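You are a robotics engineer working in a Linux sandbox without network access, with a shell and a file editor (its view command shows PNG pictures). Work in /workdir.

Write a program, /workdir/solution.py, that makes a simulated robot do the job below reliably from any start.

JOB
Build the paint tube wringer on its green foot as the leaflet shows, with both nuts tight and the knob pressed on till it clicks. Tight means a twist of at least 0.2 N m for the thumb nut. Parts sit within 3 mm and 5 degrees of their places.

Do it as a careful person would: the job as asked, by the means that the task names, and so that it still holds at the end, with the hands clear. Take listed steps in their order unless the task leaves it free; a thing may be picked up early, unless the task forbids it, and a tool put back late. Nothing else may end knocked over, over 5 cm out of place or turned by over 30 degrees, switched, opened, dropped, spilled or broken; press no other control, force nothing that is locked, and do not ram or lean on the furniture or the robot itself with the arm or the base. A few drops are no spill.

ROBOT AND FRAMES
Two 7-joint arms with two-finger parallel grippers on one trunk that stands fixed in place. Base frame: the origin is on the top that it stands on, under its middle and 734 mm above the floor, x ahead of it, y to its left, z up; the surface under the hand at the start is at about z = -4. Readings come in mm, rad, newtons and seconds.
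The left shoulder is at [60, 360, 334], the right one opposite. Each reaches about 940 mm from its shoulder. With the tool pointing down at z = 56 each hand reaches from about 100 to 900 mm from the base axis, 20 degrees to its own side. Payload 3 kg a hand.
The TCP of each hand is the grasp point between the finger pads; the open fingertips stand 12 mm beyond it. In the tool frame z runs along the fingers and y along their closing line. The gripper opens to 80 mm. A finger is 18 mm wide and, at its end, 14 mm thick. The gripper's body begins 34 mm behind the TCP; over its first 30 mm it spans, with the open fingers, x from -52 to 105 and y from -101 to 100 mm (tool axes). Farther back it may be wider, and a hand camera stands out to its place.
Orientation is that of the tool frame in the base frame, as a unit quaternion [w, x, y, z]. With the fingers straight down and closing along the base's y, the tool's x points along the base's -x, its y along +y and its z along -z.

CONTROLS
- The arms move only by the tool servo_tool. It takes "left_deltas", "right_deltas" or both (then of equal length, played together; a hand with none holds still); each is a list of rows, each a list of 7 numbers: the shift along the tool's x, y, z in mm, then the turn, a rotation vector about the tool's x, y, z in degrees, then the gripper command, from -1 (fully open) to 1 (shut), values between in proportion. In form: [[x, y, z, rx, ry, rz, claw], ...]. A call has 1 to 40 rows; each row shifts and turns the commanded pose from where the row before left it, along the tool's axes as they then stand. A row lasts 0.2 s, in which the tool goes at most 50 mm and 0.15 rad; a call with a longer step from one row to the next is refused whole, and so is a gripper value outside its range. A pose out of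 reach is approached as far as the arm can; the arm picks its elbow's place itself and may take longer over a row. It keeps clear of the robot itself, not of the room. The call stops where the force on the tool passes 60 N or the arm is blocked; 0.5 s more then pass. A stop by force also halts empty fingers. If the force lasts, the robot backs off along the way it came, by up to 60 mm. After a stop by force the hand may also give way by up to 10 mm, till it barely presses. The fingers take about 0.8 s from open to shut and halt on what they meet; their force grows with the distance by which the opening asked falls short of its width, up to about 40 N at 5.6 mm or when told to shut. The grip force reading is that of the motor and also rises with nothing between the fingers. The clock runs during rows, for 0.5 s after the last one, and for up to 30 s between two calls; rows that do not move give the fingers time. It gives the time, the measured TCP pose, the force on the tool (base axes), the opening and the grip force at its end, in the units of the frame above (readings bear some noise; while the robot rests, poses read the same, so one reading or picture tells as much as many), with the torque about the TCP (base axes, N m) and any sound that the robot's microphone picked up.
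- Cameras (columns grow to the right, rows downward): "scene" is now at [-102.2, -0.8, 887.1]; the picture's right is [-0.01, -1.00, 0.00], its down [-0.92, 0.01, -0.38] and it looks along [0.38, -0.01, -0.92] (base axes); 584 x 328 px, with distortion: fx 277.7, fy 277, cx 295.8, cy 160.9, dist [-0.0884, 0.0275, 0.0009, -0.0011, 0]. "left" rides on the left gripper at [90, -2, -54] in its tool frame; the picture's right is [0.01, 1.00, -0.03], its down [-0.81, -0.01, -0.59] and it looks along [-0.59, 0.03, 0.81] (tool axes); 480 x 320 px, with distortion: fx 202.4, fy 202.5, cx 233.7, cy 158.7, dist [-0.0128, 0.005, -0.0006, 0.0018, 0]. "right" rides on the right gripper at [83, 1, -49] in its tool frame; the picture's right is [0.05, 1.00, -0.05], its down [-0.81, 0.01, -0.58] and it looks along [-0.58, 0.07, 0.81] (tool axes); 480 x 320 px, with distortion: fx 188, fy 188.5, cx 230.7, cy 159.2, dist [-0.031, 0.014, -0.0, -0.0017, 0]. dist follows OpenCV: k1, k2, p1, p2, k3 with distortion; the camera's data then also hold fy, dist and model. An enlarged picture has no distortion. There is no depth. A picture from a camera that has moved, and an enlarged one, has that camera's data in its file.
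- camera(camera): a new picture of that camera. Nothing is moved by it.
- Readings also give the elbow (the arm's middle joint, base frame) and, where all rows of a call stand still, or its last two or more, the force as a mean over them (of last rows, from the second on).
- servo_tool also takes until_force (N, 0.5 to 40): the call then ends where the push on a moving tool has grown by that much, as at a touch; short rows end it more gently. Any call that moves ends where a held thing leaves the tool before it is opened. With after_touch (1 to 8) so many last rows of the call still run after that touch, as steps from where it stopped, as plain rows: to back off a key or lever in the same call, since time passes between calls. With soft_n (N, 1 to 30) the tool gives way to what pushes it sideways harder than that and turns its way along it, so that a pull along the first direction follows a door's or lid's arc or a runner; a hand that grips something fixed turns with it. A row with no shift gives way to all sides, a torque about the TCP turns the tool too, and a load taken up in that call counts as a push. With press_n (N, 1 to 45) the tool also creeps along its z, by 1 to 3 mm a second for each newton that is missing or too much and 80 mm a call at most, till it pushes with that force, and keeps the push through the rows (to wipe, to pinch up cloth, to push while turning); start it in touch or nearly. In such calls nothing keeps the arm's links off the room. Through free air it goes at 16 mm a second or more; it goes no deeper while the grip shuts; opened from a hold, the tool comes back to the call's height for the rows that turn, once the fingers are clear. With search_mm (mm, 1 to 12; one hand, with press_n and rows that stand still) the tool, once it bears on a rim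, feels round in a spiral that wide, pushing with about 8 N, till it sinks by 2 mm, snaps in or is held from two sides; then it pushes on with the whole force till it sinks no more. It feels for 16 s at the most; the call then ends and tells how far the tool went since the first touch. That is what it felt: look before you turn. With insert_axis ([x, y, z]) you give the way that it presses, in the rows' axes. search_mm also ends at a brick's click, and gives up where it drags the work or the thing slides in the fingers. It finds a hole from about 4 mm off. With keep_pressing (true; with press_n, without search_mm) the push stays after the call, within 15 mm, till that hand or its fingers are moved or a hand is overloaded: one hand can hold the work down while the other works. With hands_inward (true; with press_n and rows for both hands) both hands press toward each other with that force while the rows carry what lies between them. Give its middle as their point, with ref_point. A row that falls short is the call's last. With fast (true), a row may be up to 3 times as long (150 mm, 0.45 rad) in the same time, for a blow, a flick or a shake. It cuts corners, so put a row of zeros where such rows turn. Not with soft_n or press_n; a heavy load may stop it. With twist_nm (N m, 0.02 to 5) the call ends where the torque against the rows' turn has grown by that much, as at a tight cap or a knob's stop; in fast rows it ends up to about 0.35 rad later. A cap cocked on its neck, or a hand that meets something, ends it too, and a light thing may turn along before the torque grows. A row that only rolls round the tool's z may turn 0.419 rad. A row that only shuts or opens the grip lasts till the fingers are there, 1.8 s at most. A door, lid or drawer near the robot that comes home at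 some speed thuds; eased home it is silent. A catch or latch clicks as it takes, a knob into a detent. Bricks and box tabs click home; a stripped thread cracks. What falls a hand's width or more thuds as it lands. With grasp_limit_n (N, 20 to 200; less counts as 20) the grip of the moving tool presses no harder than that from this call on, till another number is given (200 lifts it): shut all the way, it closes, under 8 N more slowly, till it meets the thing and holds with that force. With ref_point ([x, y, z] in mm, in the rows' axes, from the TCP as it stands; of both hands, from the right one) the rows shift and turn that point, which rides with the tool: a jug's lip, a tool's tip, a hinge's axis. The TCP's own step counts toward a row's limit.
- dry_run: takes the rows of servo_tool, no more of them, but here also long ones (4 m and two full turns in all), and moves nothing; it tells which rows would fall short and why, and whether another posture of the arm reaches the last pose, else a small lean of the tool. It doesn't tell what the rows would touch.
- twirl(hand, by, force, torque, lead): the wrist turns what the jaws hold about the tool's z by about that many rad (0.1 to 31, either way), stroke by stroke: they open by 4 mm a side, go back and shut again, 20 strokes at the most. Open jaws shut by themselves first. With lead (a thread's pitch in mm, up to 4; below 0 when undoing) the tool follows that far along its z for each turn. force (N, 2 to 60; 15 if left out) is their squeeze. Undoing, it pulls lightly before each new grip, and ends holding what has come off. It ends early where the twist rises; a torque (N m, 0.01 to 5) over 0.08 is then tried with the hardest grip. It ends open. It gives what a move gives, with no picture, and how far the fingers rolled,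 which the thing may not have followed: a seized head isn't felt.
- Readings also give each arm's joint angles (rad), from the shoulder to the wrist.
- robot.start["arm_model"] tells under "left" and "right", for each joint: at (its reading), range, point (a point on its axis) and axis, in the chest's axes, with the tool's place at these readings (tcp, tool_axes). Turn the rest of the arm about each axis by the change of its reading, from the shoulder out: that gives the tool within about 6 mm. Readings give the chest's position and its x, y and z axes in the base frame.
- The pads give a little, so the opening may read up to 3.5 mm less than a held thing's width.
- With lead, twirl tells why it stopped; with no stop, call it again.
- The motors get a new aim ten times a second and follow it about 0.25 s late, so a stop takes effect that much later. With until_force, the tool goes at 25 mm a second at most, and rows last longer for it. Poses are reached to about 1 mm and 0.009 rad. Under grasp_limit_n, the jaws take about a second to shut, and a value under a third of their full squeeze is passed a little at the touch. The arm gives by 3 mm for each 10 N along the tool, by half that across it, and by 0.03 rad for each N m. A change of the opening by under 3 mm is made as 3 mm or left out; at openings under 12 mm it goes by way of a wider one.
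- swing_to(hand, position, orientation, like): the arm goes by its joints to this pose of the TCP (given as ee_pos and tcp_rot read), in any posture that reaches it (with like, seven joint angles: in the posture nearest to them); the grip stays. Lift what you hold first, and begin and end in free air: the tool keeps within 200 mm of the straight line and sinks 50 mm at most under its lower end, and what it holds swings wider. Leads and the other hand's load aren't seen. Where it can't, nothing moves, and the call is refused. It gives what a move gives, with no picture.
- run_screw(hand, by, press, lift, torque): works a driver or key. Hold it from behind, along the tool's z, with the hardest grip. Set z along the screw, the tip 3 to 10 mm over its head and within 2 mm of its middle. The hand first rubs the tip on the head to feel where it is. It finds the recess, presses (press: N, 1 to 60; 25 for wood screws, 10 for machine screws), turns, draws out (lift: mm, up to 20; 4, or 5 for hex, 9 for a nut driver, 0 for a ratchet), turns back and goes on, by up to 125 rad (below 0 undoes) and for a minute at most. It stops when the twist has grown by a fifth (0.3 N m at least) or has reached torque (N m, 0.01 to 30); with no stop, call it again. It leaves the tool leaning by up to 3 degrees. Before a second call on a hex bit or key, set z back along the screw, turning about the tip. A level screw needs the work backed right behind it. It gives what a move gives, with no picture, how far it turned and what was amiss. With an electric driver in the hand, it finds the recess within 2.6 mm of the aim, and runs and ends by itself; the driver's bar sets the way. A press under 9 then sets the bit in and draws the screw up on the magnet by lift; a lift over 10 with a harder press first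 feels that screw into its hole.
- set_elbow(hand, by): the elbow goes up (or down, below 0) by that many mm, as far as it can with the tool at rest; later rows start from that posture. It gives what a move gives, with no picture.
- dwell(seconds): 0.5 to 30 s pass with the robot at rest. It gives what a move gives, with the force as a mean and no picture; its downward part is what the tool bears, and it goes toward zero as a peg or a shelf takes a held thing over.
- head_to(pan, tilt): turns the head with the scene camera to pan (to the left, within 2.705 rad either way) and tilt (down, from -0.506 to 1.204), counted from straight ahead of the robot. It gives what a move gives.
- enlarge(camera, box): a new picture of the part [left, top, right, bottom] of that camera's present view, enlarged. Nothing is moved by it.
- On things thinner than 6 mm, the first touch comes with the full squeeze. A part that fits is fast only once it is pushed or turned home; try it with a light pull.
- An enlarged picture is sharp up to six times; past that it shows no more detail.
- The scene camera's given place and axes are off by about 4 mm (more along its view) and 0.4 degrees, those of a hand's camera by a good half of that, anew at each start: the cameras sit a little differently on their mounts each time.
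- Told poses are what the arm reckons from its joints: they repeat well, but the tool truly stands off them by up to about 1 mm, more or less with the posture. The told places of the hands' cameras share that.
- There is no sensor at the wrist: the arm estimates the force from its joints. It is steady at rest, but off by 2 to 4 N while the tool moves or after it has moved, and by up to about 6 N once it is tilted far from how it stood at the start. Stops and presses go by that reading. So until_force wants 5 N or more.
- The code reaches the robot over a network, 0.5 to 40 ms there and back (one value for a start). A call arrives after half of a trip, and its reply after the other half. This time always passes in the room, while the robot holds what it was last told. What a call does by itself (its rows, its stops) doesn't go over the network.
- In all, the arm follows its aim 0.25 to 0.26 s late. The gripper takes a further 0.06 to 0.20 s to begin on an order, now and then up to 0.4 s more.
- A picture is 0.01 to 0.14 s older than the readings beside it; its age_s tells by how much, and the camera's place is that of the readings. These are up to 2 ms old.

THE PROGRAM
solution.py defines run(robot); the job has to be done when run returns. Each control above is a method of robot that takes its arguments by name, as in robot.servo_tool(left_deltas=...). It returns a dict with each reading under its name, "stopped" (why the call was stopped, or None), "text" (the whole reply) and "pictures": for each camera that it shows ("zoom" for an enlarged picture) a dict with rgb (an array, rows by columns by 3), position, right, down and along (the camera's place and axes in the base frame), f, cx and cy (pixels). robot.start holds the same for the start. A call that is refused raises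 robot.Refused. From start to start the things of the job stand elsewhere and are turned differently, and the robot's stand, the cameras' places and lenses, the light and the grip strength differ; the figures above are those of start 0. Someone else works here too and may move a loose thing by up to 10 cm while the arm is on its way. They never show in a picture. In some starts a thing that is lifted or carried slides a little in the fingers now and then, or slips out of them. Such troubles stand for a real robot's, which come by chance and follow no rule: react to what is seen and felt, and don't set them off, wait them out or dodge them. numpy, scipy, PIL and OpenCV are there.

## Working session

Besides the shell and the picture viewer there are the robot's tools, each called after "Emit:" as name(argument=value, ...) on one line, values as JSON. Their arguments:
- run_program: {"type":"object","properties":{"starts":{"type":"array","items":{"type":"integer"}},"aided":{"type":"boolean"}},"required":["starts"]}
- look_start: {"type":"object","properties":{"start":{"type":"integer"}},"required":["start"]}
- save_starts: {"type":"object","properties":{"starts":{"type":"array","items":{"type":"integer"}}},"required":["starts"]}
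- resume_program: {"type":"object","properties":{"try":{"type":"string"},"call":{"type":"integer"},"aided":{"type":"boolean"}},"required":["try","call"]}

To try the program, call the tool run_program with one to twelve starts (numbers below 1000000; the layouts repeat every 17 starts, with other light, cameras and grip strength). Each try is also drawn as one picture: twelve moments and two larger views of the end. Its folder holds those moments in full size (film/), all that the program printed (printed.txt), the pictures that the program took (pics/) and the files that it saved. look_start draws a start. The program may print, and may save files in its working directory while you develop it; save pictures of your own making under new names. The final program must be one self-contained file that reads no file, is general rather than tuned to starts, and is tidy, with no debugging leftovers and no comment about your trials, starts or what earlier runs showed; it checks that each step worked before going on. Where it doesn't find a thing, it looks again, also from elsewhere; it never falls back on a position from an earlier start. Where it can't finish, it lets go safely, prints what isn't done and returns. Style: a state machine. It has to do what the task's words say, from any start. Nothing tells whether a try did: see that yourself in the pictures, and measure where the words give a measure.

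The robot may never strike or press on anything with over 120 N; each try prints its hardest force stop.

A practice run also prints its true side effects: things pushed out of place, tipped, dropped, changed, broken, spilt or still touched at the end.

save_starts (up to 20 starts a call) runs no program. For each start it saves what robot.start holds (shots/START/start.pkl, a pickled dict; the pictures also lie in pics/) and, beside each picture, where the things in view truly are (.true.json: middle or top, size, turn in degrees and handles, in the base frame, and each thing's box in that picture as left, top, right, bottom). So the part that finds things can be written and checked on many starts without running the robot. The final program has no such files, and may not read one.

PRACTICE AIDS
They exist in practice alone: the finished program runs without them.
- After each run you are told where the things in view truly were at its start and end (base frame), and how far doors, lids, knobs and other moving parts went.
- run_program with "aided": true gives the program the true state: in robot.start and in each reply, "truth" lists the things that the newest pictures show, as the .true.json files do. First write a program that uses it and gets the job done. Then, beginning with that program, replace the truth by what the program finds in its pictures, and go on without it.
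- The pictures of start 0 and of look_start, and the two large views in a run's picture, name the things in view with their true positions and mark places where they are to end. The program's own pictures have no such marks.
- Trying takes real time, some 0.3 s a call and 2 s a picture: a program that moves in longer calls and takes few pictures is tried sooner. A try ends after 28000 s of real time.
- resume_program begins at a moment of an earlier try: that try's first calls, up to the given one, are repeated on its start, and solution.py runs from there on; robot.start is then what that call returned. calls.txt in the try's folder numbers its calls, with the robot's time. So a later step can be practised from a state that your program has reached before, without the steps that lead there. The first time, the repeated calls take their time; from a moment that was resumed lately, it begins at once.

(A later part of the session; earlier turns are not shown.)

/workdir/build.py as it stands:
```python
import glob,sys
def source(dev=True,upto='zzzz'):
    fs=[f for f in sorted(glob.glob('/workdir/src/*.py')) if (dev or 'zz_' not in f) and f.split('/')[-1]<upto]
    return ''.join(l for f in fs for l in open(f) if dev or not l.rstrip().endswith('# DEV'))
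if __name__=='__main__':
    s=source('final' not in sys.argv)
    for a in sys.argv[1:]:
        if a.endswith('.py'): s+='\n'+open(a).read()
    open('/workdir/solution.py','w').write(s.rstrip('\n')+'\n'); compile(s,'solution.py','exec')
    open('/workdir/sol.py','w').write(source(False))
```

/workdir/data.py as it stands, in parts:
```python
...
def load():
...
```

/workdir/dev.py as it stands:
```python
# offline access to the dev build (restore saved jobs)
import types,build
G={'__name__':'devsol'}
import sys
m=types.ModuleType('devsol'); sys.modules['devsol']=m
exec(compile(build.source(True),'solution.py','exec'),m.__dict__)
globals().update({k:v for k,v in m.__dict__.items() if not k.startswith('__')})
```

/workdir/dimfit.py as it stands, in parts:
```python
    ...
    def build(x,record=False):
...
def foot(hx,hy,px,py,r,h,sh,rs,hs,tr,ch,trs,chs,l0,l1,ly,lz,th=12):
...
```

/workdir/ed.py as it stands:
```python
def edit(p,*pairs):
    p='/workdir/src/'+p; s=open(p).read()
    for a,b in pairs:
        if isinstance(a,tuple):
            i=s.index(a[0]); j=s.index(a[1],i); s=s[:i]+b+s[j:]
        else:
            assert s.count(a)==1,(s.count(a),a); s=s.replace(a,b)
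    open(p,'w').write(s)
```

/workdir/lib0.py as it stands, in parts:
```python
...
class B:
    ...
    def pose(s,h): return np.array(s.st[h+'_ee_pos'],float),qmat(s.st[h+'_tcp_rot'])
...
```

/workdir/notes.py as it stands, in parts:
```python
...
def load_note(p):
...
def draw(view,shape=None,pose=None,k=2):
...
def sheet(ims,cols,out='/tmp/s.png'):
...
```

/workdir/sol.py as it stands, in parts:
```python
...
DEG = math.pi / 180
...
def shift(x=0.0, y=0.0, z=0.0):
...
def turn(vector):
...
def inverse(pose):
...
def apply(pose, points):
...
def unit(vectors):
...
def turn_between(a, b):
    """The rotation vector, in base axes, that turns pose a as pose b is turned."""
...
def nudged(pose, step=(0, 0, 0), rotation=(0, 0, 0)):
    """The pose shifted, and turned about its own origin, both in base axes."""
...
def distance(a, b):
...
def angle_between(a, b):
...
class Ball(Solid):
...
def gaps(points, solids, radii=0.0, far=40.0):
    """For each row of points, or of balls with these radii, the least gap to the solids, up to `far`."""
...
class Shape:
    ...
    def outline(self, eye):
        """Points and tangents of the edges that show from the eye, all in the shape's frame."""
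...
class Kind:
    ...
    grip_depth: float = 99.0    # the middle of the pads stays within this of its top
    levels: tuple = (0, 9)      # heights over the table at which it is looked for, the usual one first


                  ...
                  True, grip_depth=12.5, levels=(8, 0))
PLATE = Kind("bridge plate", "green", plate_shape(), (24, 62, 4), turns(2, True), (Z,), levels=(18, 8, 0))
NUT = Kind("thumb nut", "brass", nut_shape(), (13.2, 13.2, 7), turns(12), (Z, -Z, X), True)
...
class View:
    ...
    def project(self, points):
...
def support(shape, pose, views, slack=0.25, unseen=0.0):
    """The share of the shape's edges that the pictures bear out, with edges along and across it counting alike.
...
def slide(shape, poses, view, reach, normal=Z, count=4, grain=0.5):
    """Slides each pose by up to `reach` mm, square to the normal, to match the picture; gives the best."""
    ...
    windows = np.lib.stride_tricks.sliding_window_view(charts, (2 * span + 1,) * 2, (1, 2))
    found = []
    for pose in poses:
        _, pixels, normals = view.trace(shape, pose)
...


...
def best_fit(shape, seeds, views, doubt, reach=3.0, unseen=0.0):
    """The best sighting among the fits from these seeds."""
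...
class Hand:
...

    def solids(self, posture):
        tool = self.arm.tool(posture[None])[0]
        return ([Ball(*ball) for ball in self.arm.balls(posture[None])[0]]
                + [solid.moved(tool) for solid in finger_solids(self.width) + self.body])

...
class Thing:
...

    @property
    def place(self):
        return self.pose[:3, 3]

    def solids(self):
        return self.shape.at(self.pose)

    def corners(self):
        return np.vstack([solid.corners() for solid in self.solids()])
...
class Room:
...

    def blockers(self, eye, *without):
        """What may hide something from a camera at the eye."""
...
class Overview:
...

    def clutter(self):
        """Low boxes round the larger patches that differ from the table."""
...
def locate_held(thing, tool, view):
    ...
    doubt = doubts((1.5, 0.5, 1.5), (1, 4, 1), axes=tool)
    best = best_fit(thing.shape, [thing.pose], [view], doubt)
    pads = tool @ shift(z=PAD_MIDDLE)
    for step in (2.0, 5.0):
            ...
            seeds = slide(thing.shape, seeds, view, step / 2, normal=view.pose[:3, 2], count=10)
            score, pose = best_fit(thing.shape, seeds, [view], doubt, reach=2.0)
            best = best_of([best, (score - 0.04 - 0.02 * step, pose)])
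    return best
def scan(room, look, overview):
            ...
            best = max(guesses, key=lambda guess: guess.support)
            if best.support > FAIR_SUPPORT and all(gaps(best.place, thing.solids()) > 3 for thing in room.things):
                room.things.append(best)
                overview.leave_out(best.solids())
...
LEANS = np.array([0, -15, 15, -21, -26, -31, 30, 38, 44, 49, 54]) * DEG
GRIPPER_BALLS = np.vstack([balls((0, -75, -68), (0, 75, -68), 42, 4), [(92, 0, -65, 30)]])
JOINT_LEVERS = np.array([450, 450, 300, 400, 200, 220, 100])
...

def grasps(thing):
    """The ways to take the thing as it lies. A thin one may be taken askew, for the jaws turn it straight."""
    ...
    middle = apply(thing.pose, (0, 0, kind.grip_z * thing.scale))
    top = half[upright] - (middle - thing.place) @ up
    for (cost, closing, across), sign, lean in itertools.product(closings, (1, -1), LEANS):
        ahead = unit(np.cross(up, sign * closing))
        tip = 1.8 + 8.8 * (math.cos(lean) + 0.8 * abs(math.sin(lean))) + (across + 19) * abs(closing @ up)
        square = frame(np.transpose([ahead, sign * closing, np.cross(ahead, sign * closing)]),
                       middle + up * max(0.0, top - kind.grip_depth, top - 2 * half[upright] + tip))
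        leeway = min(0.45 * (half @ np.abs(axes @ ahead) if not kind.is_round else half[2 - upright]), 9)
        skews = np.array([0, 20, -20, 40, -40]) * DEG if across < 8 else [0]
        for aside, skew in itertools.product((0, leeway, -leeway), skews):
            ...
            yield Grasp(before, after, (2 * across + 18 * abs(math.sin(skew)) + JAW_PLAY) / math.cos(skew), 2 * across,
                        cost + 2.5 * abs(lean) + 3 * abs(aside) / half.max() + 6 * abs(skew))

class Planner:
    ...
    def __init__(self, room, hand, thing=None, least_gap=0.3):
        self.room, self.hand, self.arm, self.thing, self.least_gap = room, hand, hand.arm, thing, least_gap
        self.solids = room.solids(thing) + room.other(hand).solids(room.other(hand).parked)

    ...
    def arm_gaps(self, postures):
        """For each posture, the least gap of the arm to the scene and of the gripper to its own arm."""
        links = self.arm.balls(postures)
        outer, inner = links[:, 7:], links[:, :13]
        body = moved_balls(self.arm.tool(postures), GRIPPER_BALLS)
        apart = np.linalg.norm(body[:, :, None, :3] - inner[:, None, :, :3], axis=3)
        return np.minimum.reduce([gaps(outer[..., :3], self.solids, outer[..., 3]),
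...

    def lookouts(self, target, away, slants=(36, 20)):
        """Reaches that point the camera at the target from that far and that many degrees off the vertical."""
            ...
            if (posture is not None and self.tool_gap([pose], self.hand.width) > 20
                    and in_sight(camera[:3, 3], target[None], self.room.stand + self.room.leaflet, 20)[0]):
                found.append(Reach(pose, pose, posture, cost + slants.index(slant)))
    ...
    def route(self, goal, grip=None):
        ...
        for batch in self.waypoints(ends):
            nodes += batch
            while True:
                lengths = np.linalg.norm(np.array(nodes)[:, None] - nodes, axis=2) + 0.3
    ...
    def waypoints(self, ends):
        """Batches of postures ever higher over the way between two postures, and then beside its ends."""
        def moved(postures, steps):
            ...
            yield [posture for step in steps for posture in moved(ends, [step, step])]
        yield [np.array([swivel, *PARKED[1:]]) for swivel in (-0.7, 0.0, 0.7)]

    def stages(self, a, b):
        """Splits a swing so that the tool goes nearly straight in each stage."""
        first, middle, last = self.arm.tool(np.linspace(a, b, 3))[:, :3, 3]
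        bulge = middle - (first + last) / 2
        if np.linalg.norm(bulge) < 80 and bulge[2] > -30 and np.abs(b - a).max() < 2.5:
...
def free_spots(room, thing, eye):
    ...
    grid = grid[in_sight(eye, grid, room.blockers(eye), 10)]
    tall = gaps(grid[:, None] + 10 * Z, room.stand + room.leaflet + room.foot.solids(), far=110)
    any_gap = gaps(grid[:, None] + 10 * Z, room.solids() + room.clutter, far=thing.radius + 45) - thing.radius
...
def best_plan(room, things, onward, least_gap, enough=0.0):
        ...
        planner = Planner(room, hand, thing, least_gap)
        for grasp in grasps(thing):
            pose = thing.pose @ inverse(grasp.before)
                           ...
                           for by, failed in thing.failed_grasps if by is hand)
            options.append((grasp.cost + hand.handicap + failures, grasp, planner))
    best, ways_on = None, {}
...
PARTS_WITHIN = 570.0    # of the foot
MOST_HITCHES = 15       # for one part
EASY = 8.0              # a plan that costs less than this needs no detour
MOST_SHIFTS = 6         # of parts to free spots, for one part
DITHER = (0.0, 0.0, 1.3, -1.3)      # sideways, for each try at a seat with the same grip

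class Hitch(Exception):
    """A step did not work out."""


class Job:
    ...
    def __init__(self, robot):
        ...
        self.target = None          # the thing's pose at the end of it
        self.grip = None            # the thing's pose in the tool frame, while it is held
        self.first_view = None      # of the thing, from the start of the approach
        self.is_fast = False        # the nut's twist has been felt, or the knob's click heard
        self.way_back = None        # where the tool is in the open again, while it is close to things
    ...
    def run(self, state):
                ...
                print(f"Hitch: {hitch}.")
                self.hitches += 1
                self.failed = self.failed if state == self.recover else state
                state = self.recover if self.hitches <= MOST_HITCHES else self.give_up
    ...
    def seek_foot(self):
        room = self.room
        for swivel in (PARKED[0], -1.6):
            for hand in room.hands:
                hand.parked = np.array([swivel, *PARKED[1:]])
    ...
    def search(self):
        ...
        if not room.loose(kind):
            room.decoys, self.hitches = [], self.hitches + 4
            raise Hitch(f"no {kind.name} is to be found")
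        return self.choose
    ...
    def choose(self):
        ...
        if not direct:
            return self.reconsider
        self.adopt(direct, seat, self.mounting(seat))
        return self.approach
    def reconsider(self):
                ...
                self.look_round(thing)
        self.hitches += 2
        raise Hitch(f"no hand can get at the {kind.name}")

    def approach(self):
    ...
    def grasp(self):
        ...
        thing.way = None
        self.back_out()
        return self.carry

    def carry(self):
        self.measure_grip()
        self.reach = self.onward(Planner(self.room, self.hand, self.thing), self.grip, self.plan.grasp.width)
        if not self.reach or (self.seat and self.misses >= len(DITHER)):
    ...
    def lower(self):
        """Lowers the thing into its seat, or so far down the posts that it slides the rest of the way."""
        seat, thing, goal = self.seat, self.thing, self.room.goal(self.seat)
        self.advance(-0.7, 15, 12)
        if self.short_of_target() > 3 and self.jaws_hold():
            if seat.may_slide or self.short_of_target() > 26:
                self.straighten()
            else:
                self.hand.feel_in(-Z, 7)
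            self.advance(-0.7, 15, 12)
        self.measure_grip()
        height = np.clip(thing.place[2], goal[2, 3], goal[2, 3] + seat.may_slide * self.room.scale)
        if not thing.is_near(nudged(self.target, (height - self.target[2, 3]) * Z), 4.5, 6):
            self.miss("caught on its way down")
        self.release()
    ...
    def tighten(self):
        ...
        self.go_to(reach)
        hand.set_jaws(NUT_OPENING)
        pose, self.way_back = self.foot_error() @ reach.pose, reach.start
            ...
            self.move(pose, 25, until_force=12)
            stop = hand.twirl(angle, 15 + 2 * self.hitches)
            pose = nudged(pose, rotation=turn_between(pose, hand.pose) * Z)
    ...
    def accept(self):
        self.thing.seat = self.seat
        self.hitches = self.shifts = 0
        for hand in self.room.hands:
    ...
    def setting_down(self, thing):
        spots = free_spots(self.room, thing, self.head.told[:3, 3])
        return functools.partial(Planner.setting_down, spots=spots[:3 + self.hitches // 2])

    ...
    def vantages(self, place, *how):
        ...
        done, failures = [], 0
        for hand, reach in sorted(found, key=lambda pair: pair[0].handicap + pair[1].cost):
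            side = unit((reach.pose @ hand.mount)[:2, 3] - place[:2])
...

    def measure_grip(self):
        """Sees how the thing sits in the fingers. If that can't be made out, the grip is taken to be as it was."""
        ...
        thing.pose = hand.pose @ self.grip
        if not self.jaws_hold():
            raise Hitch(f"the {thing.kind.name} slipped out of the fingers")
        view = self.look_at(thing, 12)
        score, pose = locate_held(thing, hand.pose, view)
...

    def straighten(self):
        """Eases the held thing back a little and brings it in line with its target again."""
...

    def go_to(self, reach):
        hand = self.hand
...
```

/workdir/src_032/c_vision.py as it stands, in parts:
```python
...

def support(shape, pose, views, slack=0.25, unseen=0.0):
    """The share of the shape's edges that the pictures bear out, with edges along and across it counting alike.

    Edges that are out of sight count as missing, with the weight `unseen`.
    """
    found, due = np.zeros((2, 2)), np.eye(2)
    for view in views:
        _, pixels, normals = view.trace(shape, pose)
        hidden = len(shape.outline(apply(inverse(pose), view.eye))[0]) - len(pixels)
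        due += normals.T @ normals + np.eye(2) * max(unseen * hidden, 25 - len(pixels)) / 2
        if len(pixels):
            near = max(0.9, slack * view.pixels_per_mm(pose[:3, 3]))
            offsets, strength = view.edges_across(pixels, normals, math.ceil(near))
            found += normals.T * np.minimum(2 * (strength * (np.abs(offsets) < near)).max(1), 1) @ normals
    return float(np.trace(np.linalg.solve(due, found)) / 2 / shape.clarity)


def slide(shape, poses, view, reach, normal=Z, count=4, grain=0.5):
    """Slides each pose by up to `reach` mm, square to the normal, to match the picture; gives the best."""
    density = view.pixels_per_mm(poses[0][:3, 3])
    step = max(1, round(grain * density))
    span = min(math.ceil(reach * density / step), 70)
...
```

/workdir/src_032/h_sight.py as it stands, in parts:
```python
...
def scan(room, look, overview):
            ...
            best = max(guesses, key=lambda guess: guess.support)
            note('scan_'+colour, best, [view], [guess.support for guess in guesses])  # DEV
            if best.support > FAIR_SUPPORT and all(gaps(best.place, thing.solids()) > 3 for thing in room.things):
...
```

```bash
cd /workdir; cat > /tmp/h2.py <<'E'
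from notes import *
import re
ims=[]
for f in sorted(glob.glob('runs/03[02]_*/log.txt')):
    for l in open(f):
        m=re.search(r'(\d+) held (.*) d \[(.*?)\] \[(.*?)\]',l)
        if m and np.linalg.norm(np.array(m[4].split(),float))>3.5 and 'nut' not in l and 'knob' not in l and 'roller' not in l:
            d=load_note(f[:-7]+'n%s.pkl'%m[1]); v=d['views'][0]; t=d['thing']; tool=v.blockers[6].pose@shift(0,0,47)
            res=[]
            for a in range(-10,11,2):
                pads=tool@shift(z=PAD_MIDDLE); s=pads@turn(a*DEG*Y)@inverse(pads)@d['old']
                seeds=slide(t.shape,nearer_and_farther(s,v)[:5],v,3,normal=v.pose[:3,2],count=5)
                sc,p=best_fit(t.shape,seeds,[v],doubts((1.5,.5,1.5),(1,.01,1),axes=tool),2.0); res.append((sc,p))
            print(f[5:-8],m[1],m[2],(turn_between(d['old'],t.pose)@tool[:3,:3]/DEG).round(1),'%.2f'%support(t.shape,t.pose,[v]),np.array([r[0] for r in res]))
            if 'start30' in f: ims+=[draw(v,t.shape,t.pose),draw(v,t.shape,res[5][1])]
sheet(ims[:2],2)
E
python3 - < /tmp/h2.py
```

```text
030_start13 088 top block [-0.   6.9 -0.3] 0.76 [0.36 0.4  0.52 0.55 0.61 0.69 0.57 0.68 0.73 0.74 0.77]
030_start19 061 brass saddle [-0.1  3.6  0.3] 0.29 [0.64 0.59 0.55 0.62 0.72 0.85 0.56 0.31 0.29 0.33 0.36]
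030_start19 094 spacer block [-0.2 -5.2 -0. ] 0.26 [0.52 0.64 0.65 0.69 0.71 0.68 0.64 0.55 0.28 0.26 0.26]
030_start19 096 spacer block [-0.3 -6.9 -0.3] 0.49 [0.5  0.51 0.55 0.55 0.56 0.56 0.74 0.7  0.77 0.73 0.6 ]
032_start19 115 top block [0.8 4.8 0.6] 0.83 [0.39 0.38 0.42 0.45 0.46 0.52 0.68 0.85 0.73 0.52 0.43]
032_start30 091 top block [0.4 7.1 0. ] 0.78 [0.4  0.42 0.48 0.57 0.65 0.69 0.68 0.69 0.79 0.79 0.79]
```

View /tmp/s.png

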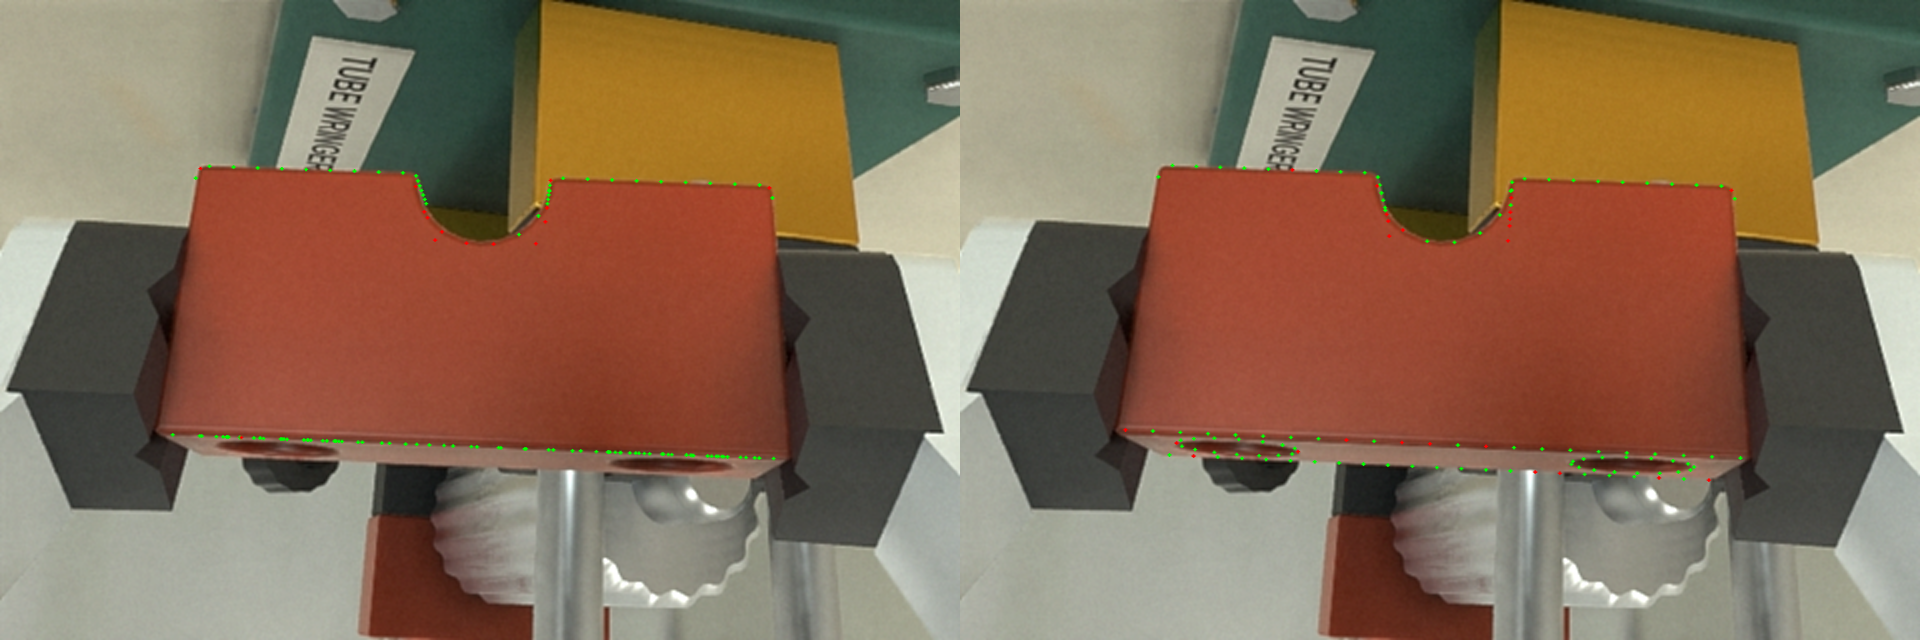

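```bash
cd /workdir; python3 - <<'E'
from ed import edit
edit('c_vision.py',(('def support(','def slide('),'''def support(shape, pose, views, slack=0.25, unseen=0.0):
    """The share of the shape's edges that the pictures bear out, with edges along and across it counting alike.

    Edges that fall together count once. Those and edges that are out of sight count as missing with weight `unseen`.
    """
    found, due = np.zeros((2, 2)), np.eye(2)
    for view in views:
        _, pixels, normals = view.trace(shape, pose)
        density = view.pixels_per_mm(pose[:3, 3])
        near, apart = max(0.9, slack * density), pixels - pixels[:, None]
        shares = 1 / ((np.abs(apart @ normals[..., None])[..., 0] < near) & (np.abs(normals @ normals.T) > 0.9)
                      & (np.linalg.norm(apart, axis=2) < 0.5 * shape.spacing * density)).sum(1)
        hidden = len(shape.outline(apply(inverse(pose), view.eye))[0]) - shares.sum()
        due += normals.T * shares @ normals + np.eye(2) * max(unseen * hidden, 25 - shares.sum()) / 2
        if len(pixels):
            offsets, strength = view.edges_across(pixels, normals, math.ceil(near))
            found += normals.T * shares * np.minimum(2 * (strength * (np.abs(offsets) < near)).max(1), 1) @ normals
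    return float(np.trace(np.linalg.solve(due, found)) / 2 / shape.clarity)


'''))
E
python3 build.py; cat > /tmp/h3.py <<'E'
from notes import *
from multiprocessing import Pool
def held(thing,tool,view,unseen,reaches):
    doubt = doubts((1.5, 0.5, 1.5), (1, 4, 1), axes=tool)
    best = best_of(best_fit(thing.shape, [thing.pose], [view], doubt, r, unseen) for r in reaches); first=best
    pads = tool @ shift(z=PAD_MIDDLE); ws=[]
    for step in (2.0, 5.0):
        if best[0] < GOOD_SUPPORT:
            angles = [angle for angle in step * np.arange(-9, 10) / thing.radius if abs(angle) < 0.2 * step]
            seeds = [pads @ shift(step * x, 0, step * z) @ turn(angle * Y) @ inverse(pads) @ thing.pose
                     for x in range(-3, 4) for z in range(-3, 4) for angle in angles]
            seeds = slide(thing.shape, seeds, view, step / 2, normal=view.pose[:3, 2], count=10)
            score, pose = best_fit(thing.shape, seeds, [view], doubt, 2.0, unseen); ws.append((score,pose))
            best = best_of([best, (score - 0.04 - 0.02 * step, pose)])
    return first,ws,best
def one(p):
    d=pickle.load(open(p,'rb'))
    if d['tag']!='held': return
    d=load_note(p); v=d['views'][0]; t=d['thing']; tool=v.blockers[6].pose@shift(0,0,47); was=t.pose; t.pose=d['old']
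    return p,t.kind.name,tool,d['old'],was,held(t,tool,v,.3,(1,3))
R=[r for r in Pool(2).map(one,sorted(glob.glob('runs/032_start[13]*/n*.pkl')+glob.glob('runs/030_start1[39]/n*.pkl')),4) if r]
pickle.dump(R,open('/tmp/R.pkl','wb'))
for k in set(r[1] for r in R): print(k,np.percentile([r[5][2][0] for r in R if r[1]==k],(0,10,50,90)))
for p,k,tool,old,was,(first,ws,best) in R:
    f=lambda P:'%s %.0f'%(((P[:3,3]-old[:3,3])@tool[:3,:3]).round(1)[::2],(turn_between(old,P)@tool[:3,:3]/DEG)[1])
    if max(distance(best[1],old),distance(was,old))>2 or max(angle_between(best[1],old),angle_between(was,old))>4*DEG or best[0]<.42: print(p[5:-4],k[:9],'was',f(was),'| %.2f'%first[0],f(first[1]),*['| %.2f %s'%(s,f(P)) for s,P in ws],'=>',f(best[1]))
E
time python3 - < /tmp/h3.py
```

```text
spacer block [0.33 0.58 0.7  0.74]
top roller [0.32 0.48 0.61 0.75]
thumb nut [0.62 0.63 0.81 0.87]
drive roller [0.58 0.64 0.73 0.88]
bridge plate [0.54 0.64 0.72 0.76]
brass saddle [0.5  0.67 0.79 0.85]
top block [0.43 0.46 0.66 0.78]
knob [0.66 0.69 0.86 0.9 ]
030_start13/n027 brass sad was [ 1.5 -1.5] -1 | 0.82 [ 1.6 -1.5] -1 => [ 1.6 -1.5] -1
030_start13/n071 top rolle was [-2.4  0.8] -0 | 0.57 [-2.2  1.8] 0 | 0.61 [-2.5  1.7] -0 | 0.59 [-2.6  1.7] -1 => [-2.2  1.8] 0
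030_start13/n088 top block was [-0.6  0.9] 7 | 0.53 [ 0.8 -0.9] -0 | 0.55 [ 0.7 -0.9] -0 | 0.55 [ 0.7 -0.9] -0 => [ 0.8 -0.9] -0
030_start13/n089 top block was [0.  0.1] 0 | 0.45 [0.  0.1] 0 | 0.46 [0.1 0.1] -0 | 0.64 [ 1.2 -1.6] -7 => [ 1.2 -1.6] -7
030_start19/n060 brass sad was [-0.3 -1.1] -1 | 0.23 [-0.3 -1.1] -1 | 0.59 [-4.7 -4.8] -1 | 0.61 [-4.8 -4.8] -1 => [-4.7 -4.8] -1
030_start19/n061 brass sad was [1.2 0.6] 4 | 0.29 [1.2 0.6] 4 | 0.65 [-4.  -3.7] -1 | 0.65 [-4.9 -3.1] 0 => [-4.  -3.7] -1
030_start19/n063 brass sad was [-0.4  0.1] 2 | 0.23 [-0.4  0.1] 2 | 0.58 [-4.9 -3.2] -2 | 0.57 [-5.  -3.2] -2 => [-4.9 -3.2] -2
030_start19/n069 drive rol was [ 0.3 -2.2] 1 | 0.75 [ 0.3 -1.1] 2 => [ 0.3 -1.1] 2
030_start19/n070 drive rol was [-0.8  1.9] -0 | 0.55 [-0.9  2.4] 0 | 0.72 [-2.9  2.6] 0 | 0.73 [-3.1  2.7] 0 => [-2.9  2.6] 0
030_start19/n072 drive rol was [-1.5 -1.3] -3 | 0.58 [-1.8 -0.1] -3 | 0.51 [-4.6  0.6] -5 | 0.61 [-2.  -0.3] -3 => [-1.8 -0.1] -3
030_start19/n086 spacer bl was [-0.8  2. ] 1 | 0.38 [-0.8  2. ] 1 | 0.79 [-1.5  3.4] -2 | 0.79 [-1.4  3.4] -2 => [-1.5  3.4] -2
030_start19/n094 spacer bl was [-1.2  0.8] -5 | 0.25 [-1.2  0.8] -5 | 0.80 [-0.2  4. ] -1 | 0.78 [-0.2  4. ] -1 => [-0.2  4. ] -1
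030_start19/n096 spacer bl was [ 0.6 -0.1] -7 | 0.43 [ 0.6 -0.1] -7 | 0.65 [0.6 3.5] 4 | 0.67 [0.5 3.5] 4 => [0.6 3.5] 4
030_start19/n097 spacer bl was [-1.1  1.9] 3 | 0.56 [-1.1  1.9] 3 | 0.80 [-2.3  3.7] 6 | 0.79 [-2.8  4.1] 6 => [-2.3  3.7] 6
030_start19/n098 spacer bl was [-1.6  2.2] 3 | 0.81 [-1.6  2.2] 3 => [-1.6  2.2] 3
030_start19/n106 top rolle was [-2.   0.3] -1 | 0.59 [-1.7  0.7] -0 | 0.62 [-2.2  1.4] 0 | 0.61 [-3.1  4. ] 2 => [-1.7  0.7] -0
032_start19/n052 brass sad was [ 3.2 -1.4] -0 | 0.76 [ 3.2 -1.4] -0 => [ 3.2 -1.4] -0
032_start19/n096 top rolle was [4.2 4.6] -19 | 0.53 [0.7 0. ] 0 | 0.54 [1.  1.9] 3 | 0.53 [0.7 0. ] 0 => [0.7 0. ] 0
032_start19/n097 top rolle was [-4.3 -4.2] 19 | 0.15 [ 0.9 -0.3] 1 | 0.68 [-4.3 -4.2] 19 | 0.65 [-4.3 -4.1] 19 => [-4.3 -4.2] 19
032_start19/n105 top block was [-6.3 14.9] -0 | 0.19 [-0.1 -0.3] 2 | 0.37 [2.1 7. ] 1 | 0.81 [-6.3 14.9] -0 => [-6.3 14.9] -0
032_start19/n115 top block was [-0.6  0.4] 5 | 0.73 [-0.6  0.4] 5 | 0.73 [-0.7  0.5] 5 | 0.74 [-0.7  0.4] 5 => [-0.6  0.4] 5
032_start3/n103 spacer bl was [-0.2  0.1] -0 | 0.33 [-0.2  0.1] -0 | 0.41 [11.1  2.1] 19 | 0.44 [ 7.9 13.4] 28 => [-0.2  0.1] -0
032_start3/n113 top rolle was [ 2.1 -4. ] 1 | 0.27 [-0.5 -1.4] -1 | 0.40 [ 2.1 -4. ] 1 | 0.37 [ 5.1 -4.7] 0 => [ 2.1 -4. ] 1
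032_start3/n116 top rolle was [-1.   0.1] -5 | 0.17 [0.5 0. ] -2 | 0.47 [-1.   0.1] -5 | 0.46 [-0.7 -0.2] -5 => [-1.   0.1] -5
032_start30/n091 top block was [-0.6  0.6] 7 | 0.52 [ 0.5 -1. ] 1 | 0.53 [ 0.5 -1. ] 1 | 0.53 [ 0.5 -1. ] 1 => [ 0.5 -1. ] 1
032_start30/n092 top block was [2.1 2.7] 1 | 0.54 [2.1 2.7] 1 | 0.55 [2.  2.8] 2 | 0.55 [2.  2.8] 1 => [2.1 2.7] 1
032_start30/n095 top block was [0.1 0.2] 0 | 0.49 [0.3 0. ] 0 | 0.53 [0.8 1.1] 11 | 0.64 [ 0.8 -1. ] -5 => [ 0.8 -1. ] -5
032_start30/n101 top block was [-0.5  0.1] 0 | 0.48 [-0.5  0.1] 0 | 0.51 [-0.7  0.3] -0 | 0.64 [-0.  -0.9] -5 => [-0.  -0.9] -5
032_start30/n104 top block was [0.5 0. ] 0 | 0.44 [0.5 0. ] 0 | 0.54 [0.7 1.3] 10 | 0.57 [ 0.9 -0.9] -5 => [0.7 1.3] 10
032_start30/n105 top block was [-0.3 -0.4] 0 | 0.45 [-0.3 -0.4] 0 | 0.60 [0.  0.6] 9 | 0.58 [0.2 0.5] 9 => [0.  0.6] 9
032_start30/n113 top block was [ 0.1 -0.4] 0 | 0.52 [ 0.1 -0.4] 0 | 0.61 [ 1.1 -1.8] -5 | 0.65 [ 0.7 -1.5] -5 => [ 1.1 -1.8] -5
real	4m5.832s
user	8m6.385s
sys	0m0.639s
```

```bash
cd /workdir; python3 - <<'E'
from ed import edit
edit('h_sight.py',
("    best = best_fit(thing.shape, [thing.pose], [view], doubt)\n","    best = best_of(best_fit(thing.shape, [thing.pose], [view], doubt, reach, unseen=0.2) for reach in (1.0, 3.0))\n"),
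("score, pose = best_fit(thing.shape, seeds, [view], doubt, reach=2.0)\n            best =","score, pose = best_fit(thing.shape, seeds, [view], doubt, reach=2.0, unseen=0.2)\n            best ="),
("    def clutter(self):",'''    def has_its_colour(self, thing):
        """Whether the thing's colour shows where it is taken to be."""
        if thing.kind.colour not in self.masks:
            return True
        points = 0.7 * thing.skin(thing.pose, 5) + 0.3 * thing.place
        columns, rows = np.clip(self.view.project(points), 0, self.view.size - 1).astype(int).T
        unknown = self.unknown_mask()[rows, columns]
        return self.masks[thing.kind.colour][rows, columns] @ unknown.astype(float) > 0.4 * unknown.sum()

    def clutter(self):'''),
("            if best.support > FAIR_SUPPORT and all(gaps(best.place, thing.solids()) > 3 for thing in room.things):\n",
 "            if (best.support > FAIR_SUPPORT and overview.has_its_colour(best)\n                    and all(gaps(best.place, thing.solids()) > 3 for thing in room.things)):\n"),
("[guess.support for guess in guesses])  # DEV","[guess.support for guess in guesses] + [overview.has_its_colour(best)])  # DEV"))
edit('f_robot.py',
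("""    def solids(self, posture):
        tool = self.arm.tool(posture[None])[0]
        return ([Ball(*ball) for ball in self.arm.balls(posture[None])[0]]""",
'''    @property
    def burden(self):
        """The added cost of working with this hand."""
        return self.handicap + len(self.barred)

    def solids(self, posture, berth=0.0):
        tool = self.arm.tool(posture[None])[0]
        return ([Ball(*ball) for ball in self.arm.balls(posture[None])[0] + (0, 0, 0, berth)]'''))
edit('i_plan.py',
("room.other(hand).solids(room.other(hand).parked)","room.other(hand).solids(room.other(hand).parked, 26)"),
("def grasps(thing):","def grasps(thing, table):"),
("    top = half[upright] - (middle - thing.place) @ up\n","""    top = half[upright] - (middle - thing.place) @ up
    room_below = thing.bottom(thing.pose) - table
    floor = top - 2 * half[upright] + 1.8 - (kind.overhang if room_below > 14 else min(room_below, 0))
"""),
("        tip = 1.8 + 8.8 *","        tip = 8.8 *"),
("max(0.0, top - kind.grip_depth, top - 2 * half[upright] + tip)","max(0.0, top - kind.grip_depth, floor + tip)"),
("""        skews = np.array""","""        lean_cost = 2.5 * abs(lean) + 1.5 * (lean < GRAZING_LEAN)
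        skews = np.array"""),
("cost + 2.5 * abs(lean) + 3 *","cost + lean_cost + 3 *"),
("GRIPPER_BALLS = ","GRAZING_LEAN = -18 * DEG    # past this, the hand's camera hardly sees the top of what it holds\nGRIPPER_BALLS = "),
("for grasp in grasps(thing):","for grasp in grasps(thing, room.table):"),
("grasp.cost + hand.handicap + failures","grasp.cost + hand.burden + failures"),
("of the gripper to its own arm","of the wrist and gripper to their own arm"),
("        body = moved_balls(self.arm.tool(postures), GRIPPER_BALLS)\n","        body = np.concatenate([links[:, 15:], moved_balls(self.arm.tool(postures), GRIPPER_BALLS)], 1)\n"),
("        outer, inner = links[:, 7:], links[:, :13]\n","        outer, inner = links[:, 7:], links[:, :10]\n"),
("""        found = []
        for slant, yaw in""","""        found, fixed = [], self.room.stand + self.room.leaflet
        margin = 0.6 * max(gaps(target, fixed, far=33), 0)
        for slant, yaw in"""),
("target[None], self.room.stand + self.room.leaflet, 20)[0]","target[None], fixed, margin)[0]"),
("""            nodes += batch
""","""            nodes += itertools.islice((node for node in batch if clearances(node[None])[0] > min(*end_gaps, 24)), 16)
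"""),
('''ever higher over the way between two postures, and then beside its ends."""''','''ever higher over the way between two postures, then beside its ends, then anywhere."""'''),
("""for swivel in (-0.7, 0.0, 0.7)]
""","""for swivel in (-0.7, 0.0, 0.7)]
        chance, (low, high) = np.random.default_rng(len(self.hand.barred)), self.arm.limits.T
        for spread in (0.2, 0.3, 0.4, 0.6, 0.8):
            mixed = ends[0] + chance.choice([0, 0.5, 1], (300, 1)) * (ends[1] - ends[0])
            yield np.clip(chance.normal(mixed, spread), low + 0.1, high - 0.1)
"""),
("    def lookouts(self",'''    def slide_out(self):
        """The step by which the thing can be slid farthest into the open, or None."""
        room, thing = self.room, self.thing
        skin = thing.skin(thing.pose, 5)
        solids = self.solids + [solid for solid in room.clutter if gaps(skin, [solid]) > 0]
        steps = [length * np.array([math.cos(a), math.sin(a), 0])
                 for length in (30, 60, 100) for a in np.arange(24) * 15 * DEG]
        steps.sort(key=lambda step: 0.1 * np.linalg.norm(step) - gaps(thing.place + step, room.tall(), far=120))
        least = min(gaps(skin, solids) - 1, 1)
        return next((step for step in steps
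                     if gaps(skin + np.linspace(0 * step, step, 12)[:, None], solids).min() > least), None)

    def dragging(self, step):
        """The best way to put the shut fingers on the thing so that they can slide it by that step, or None."""
        thing, found = self.thing, []
        skin, fingers = thing.skin(thing.pose, 3), self.hand.skin(0, 6)[0]
        lengthwise = thing.pose[:3, thing.half.argmax()] * (thing.half.max() - 10)
        for along, lean, yaw in itertools.product((0, -0.7, 0.7), (0, 25, -25, 45), range(0, 360, 30)):
            spot = thing.place + along * lengthwise
            spot[2] = skin[np.linalg.norm((skin - spot)[:, :2], axis=1) < 10, 2].max()
            turned = turn(yaw * DEG * Z) @ turn(math.pi * X) @ turn(lean * DEG * Y)
            tips = apply(turned, fingers)
            pose = nudged(turned, spot - tips[tips[:, 2] < tips[:, 2].min() + 0.1].mean(0))
            reach, *later = (self.reach(nudged(pose, share * step), -pose[:3, 2], 50, 0) for share in (0, 0.5, 1))
            if reach and all(other and np.abs(other.posture - reach.posture).max() < 1 for other in later):
                reach.cost += 2.5 * abs(lean) * DEG + 3 * abs(along)
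                found.append(reach)
        return min(found, key=lambda reach: reach.cost, default=None)

    def lookouts(self'''),
("room.stand + room.leaflet + room.foot.solids(), far=110","room.tall(), far=110"))
edit('g_room.py',("    def blockers(self",'''    def tall(self):
        return self.stand + self.leaflet + self.foot.solids()

    def blockers(self'''))
edit('b_parts.py',("    levels: tuple = (0, 9) ","    overhang: float = 0.0       # the fingers go this much deeper where it lies high over the table\n    levels: tuple = (0, 9) "),
("(Z,), levels=(18, 8, 0))","(Z,), overhang=4.5,\n             levels=(18, 8, 0))"))
edit('k_job.py',
("MOST_HITCHES = 15 ","MOST_HITCHES = 24 "),
('''    """A step did not work out."""
''','''    """A step did not work out. By its weight it counts toward giving up."""

    def __init__(self, text, weight=1.0):
        super().__init__(text)
        self.weight = weight
'''),
("self.hitches += 1\n","self.hitches += getattr(hitch, \"weight\", 1.0)\n"),
("""            room.decoys, self.hitches = [], self.hitches + 4
            raise Hitch(f"no {kind.name} is to be found")""","""            room.decoys = []
            raise Hitch(f"no {kind.name} is to be found", weight=7)"""),
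("""            return self.reconsider
""","""            return self.drag if self.failed == self.reconsider else self.reconsider
"""),
("""        self.hitches += 2
        raise Hitch(f"no hand can get at the {kind.name}")
""",'''        raise Hitch(f"no hand can get at the {kind.name}", weight=2)

    def drag(self):
        """Slides a part that can't be grasped into the open, with the shut fingers pressing on it."""
        room = self.room
        self.thing = thing = room.loose(room.open_seats()[0].kind)[0]
        step = Planner(room, self.hand, thing).slide_out()
        if step is None:
            raise Hitch(f"the {thing.kind.name} is shut in")
        hand, reach = self.bring_best_hand(Planner.dragging, step)
        hand.set_jaws(0)
        self.way_back = reach.start
        self.move(nudged(reach.pose, 8 * unit(reach.way_out)), 50)
        hand.move(nudged(reach.pose, -8 * unit(reach.way_out)), 10, until_force=5)
        hand.move(nudged(hand.aim, step), 30, press_n=8)
        thing.pose = nudged(thing.pose, (hand.pose - reach.pose)[:3, 3] * (1, 1, 0))
        hand.aim, self.way_back = hand.pose, nudged(hand.pose, reach.way_out)
        self.back_out()
        hand.set_jaws(WIDE_OPEN)
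        self.failed, thing.failed_grasps, thing.way = None, [], None
        self.look_round(thing)
        return self.choose
'''),
(("        room = self.room\n        self.back_out()\n        ways =","        hand.set_jaws(NUT_OPENING)"),"""        self.back_out()
        hand, reach = self.bring_best_hand(Planner.twirling, self.seat)
"""),
("    def go_to(self, reach):",'''    def bring_best_hand(self, find_reach, *details):
        """Takes the hand that has the easiest reach to the thing to the start of it; gives both."""
        ways = [(hand, find_reach(Planner(self.room, hand, self.thing), *details)) for hand in self.room.hands]
        ways = [(hand, reach) for hand, reach in ways if reach]
        if not ways:
            raise Hitch(f"no hand has room over the {self.thing.kind.name}", weight=2)
        hand, reach = min(ways, key=lambda way: way[1].cost + way[0].burden + 2 * (way[0] is not self.hand))
        self.take_turn(hand)
        self.go_to(reach)
        return hand, reach

    def go_to(self, reach):'''),
("pair[0].handicap + pair[1].cost","pair[0].burden + pair[1].cost"),
("spots[:3 + self.hitches // 2]","spots[:3 + int(self.hitches / 2)]"),
("stop = hand.twirl(angle, 15 + 2 * self.hitches)","stop = hand.twirl(angle, 15 + self.hitches)"),
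("""        self.thing.seat = self.seat
""","""        self.thing.seat, self.failed = self.seat, None
"""),
("""        self.grip = None
        if self.failed in (self.lower""","""        self.grip = None
        self.hand.set_jaws(self.plan.grasp.width)
        if self.failed in (self.lower"""),
("""        if not self.jaws_hold():
            raise Hitch(f"the {thing.kind.name} slipped out of the fingers")
        view =""","""        self.feel_hold()
        view ="""),
("""                if not self.jaws_hold():
                    raise Hitch(f"the {self.thing.kind.name} slipped out of the fingers")
""","""                self.feel_hold()
"""),
("    def measure_grip(self):",'''    def feel_hold(self):
        if not self.jaws_hold():
            raise Hitch(f"the {self.thing.kind.name} slipped out of the fingers", weight=0.5)

    def measure_grip(self):'''),
(('''        """Lowers the thing into its seat, or''',"        self.measure_grip()\n        print('   lowered'"),
'''        """Lowers the thing into its seat, or so far down the posts that it slides the rest of the way.

        Once on the posts, a block is borne outward, so that it passes the roller's end.
        """
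        seat, thing, goal = self.seat, self.thing, self.room.goal(self.seat)
        if seat.may_slide and self.work_down(max(ROLLER_CLEAR - (self.target - goal)[2, 3], 0)):
            outward = 1.1 * unit((goal[:3, 3] - self.room.foot.place) * (1, 1, 0))
            self.target = nudged(self.target, outward)
            self.hand.move(nudged(self.hand.aim, outward))
            self.work_down(0)
        elif not seat.may_slide:
            self.work_down(0)
'''),
("    def straighten(self):",'''    def work_down(self, short):
        """Advances the held thing, with a second try if it catches; tells whether it came that far."""
        self.advance(short - 0.7, 15, 12)
        if self.short_of_target() > short + 3 and self.jaws_hold():
            if self.seat.may_slide or self.short_of_target() > 26:
                self.straighten()
            else:
                self.hand.feel_in(-Z, 7)
            self.advance(short - 0.7, 15, 12)
        return self.short_of_target() < short + 3

    def straighten(self):'''),
("DITHER = ","ROLLER_CLEAR = 17.0     # a block this far over its place is clear of the roller under it\nDITHER = "))
E
python3 build.py; awk 'length>120' sol.py; cat > /tmp/r3.py <<'E'
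from dev import *
import time
for n in (404,513,553):
    job,st=restore('runs/032_start19/job%04d.pkl'%n,None); R=job.room; h=job.hand
    goal=h.barred[0]; h.barred=[]; t=time.time()
    r=Planner(R,h,job.thing if job.grip is not None else None).route(goal,job.grip)
    print(n,'%.0fs'%(time.time()-t),None if r is None else np.c_[np.array(r),h.arm.tool(np.array(r))[:,:3,3]])
for f in ('13/job0415','2/job0574'):
    import glob
    job,st=restore(sorted(glob.glob('runs/032_start%s*.pkl'%f[:-2]))[-1],None); R=job.room; th=R.loose(PLATE)[0]; t=time.time()
    step=Planner(R,job.hand,th).slide_out(); print(step)
    for h in R.hands:
        r=Planner(R,h,th).dragging(step); print(h.name,r and (ps(r.pose),r.cost),'%.0fs'%(time.time()-t))
E
python3 - < /tmp/r3.py
```

```text
404 4s [[  -0.32    0.06   -0.46    2.61   -0.69   -0.07    0.39  466.38 -678.07  197.76]
 [   0.08   -0.07   -0.74    2.6    -1.49   -0.48    0.54  515.47 -490.01  277.09]
 [   0.5     0.09   -1.09    2.62   -2.05   -0.5     0.59  419.95 -428.37  168.86]
 [   0.91    0.26   -1.43    2.64   -2.61   -0.53    0.63  307.83 -453.94  133.17]]
513 1s [[  -0.97   -0.16    0.72    2.69    0.83    1.04   -0.04  412.14 -367.85  168.46]
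 [  -1.31    0.01    1.2     2.65    1.44    0.28   -0.44  499.4  -435.27  154.09]
 [  -1.66    0.17    1.69    2.61    2.05   -0.48   -0.83  419.23 -478.8   179.7 ]
 [  -1.75    0.24    1.73    2.71    2.64   -0.52   -0.62  296.6  -404.35  139.75]]
553 1s [[  -1.4     0.23    1.22    2.62    1.67   -0.52   -0.93  413.59 -575.92  165.59]
 [  -1.09    0.1     0.69    2.5     0.9    -0.48   -0.98  517.59 -695.35  292.49]
 [  -0.46    0.44   -0.48    2.29   -0.18    0.5    -1.29  340.87 -802.37   82.2 ]]
[-50.  -86.6   0. ]
left ('[454.1  45.6  12.1] [  46.6 -173.9   -0. ]', np.float64(0.15848747698511675)) 4s
right ('[454.1  45.6  12.1] [  46.6 -173.9   -0. ]', np.float64(0.23142611575227262)) 8s
[-25.88 -96.59   0.  ]
left None 1s
right ('[ 421.5 -514.1    9.7] [  46.6 -173.9   -0. ]', np.float64(0.10151859206522199)) 5s
```

```bash
cd /workdir; cat > rs.sh <<'E'
#!/bin/bash
# rs.sh run count : prepares a resume
echo "RESUME='/workdir/runs/$1/job$(printf %04d $2).pkl'" > /tmp/extra.py; [ -n "$3" ] && cat $3 >> /tmp/extra.py; python3 build.py /tmp/extra.py
echo call $(( $2 - $(awk -v n="[$2" '$1==n{exit} /REFUSED/{c++} END{print c+0}' runs/$1/log.txt) ))
E
chmod +x rs.sh; ./rs.sh 032_start13 400
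```

```text
call 395
```

```bash
cd /workdir; sed -n '394,397p' runs/032_start13/calls.txt
```

```text
394 475.3 s enlarge
395 476.4 s dwell
396 478.4 s servo_tool
397 479.5 s servo_tool
```

Emit:
resume_program(try="032_start13", call=395, aided=true)

```text
start 13: the program ran to its end; ended at 1041 s after 165 calls; force stops 0; side effects: none; picture: runs/035_start13/film.png
truly, at the start (base frame, mm): brass saddle middle [160.0, 145.0, 8.0], turned 17.0 degrees; brass saddle middle [427.0, 22.0, 8.0], turned -58.0 degrees; spacer block middle [233.0, 282.0, 8.0], turned 38.0 degrees; spacer block middle [136.0, -202.0, 8.0], turned -113.0 degrees; top block middle [281.0, 229.0, 2.0], turned -88.0 degrees; top block middle [206.0, 108.0, 2.0], turned 16.0 degrees; drive roller middle [351.0, 392.0, 15.0], turned 158.0 degrees; top roller middle [415.0, 380.0, 15.0], turned 158.0 degrees; bridge plate middle [388.0, -160.0, 13.0], turned -118.0 degrees; thumb nut middle [164.0, 27.0, -1.0], turned 99.0 degrees; thumb nut middle [548.0, -244.0, -1.0], turned 100.0 degrees; winding knob middle [317.0, -238.0, 21.0], turned 152.0 degrees; leaflet middle [601.0, 141.0, 130.0], turned -88.0 degrees; roller board middle [385.0, 392.0, -3.0], turned -112.0 degrees; head rail middle [364.0, 691.0, -2.0], turned 2.0 degrees; bridge board middle [347.0, -176.0, 0.0], turned -118.0 degrees
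truly, at the end (base frame, mm): drive roller middle [318.0, 117.0, 36.0], turned -178.0 degrees; top roller middle [318.0, 128.0, 68.0], turned -178.0 degrees; bridge plate middle [317.0, 130.0, 95.0], turned -88.0 degrees; thumb nut middle [299.0, 184.0, 106.0], turned 149.0 degrees; thumb nut middle [335.0, 74.0, 106.0], turned -150.0 degrees; winding knob middle [321.0, 42.0, 36.0], turned 3.0 degrees
861s 565 calls; [450] the thumb nut is not where it was. | [565] The wringer is built.
```

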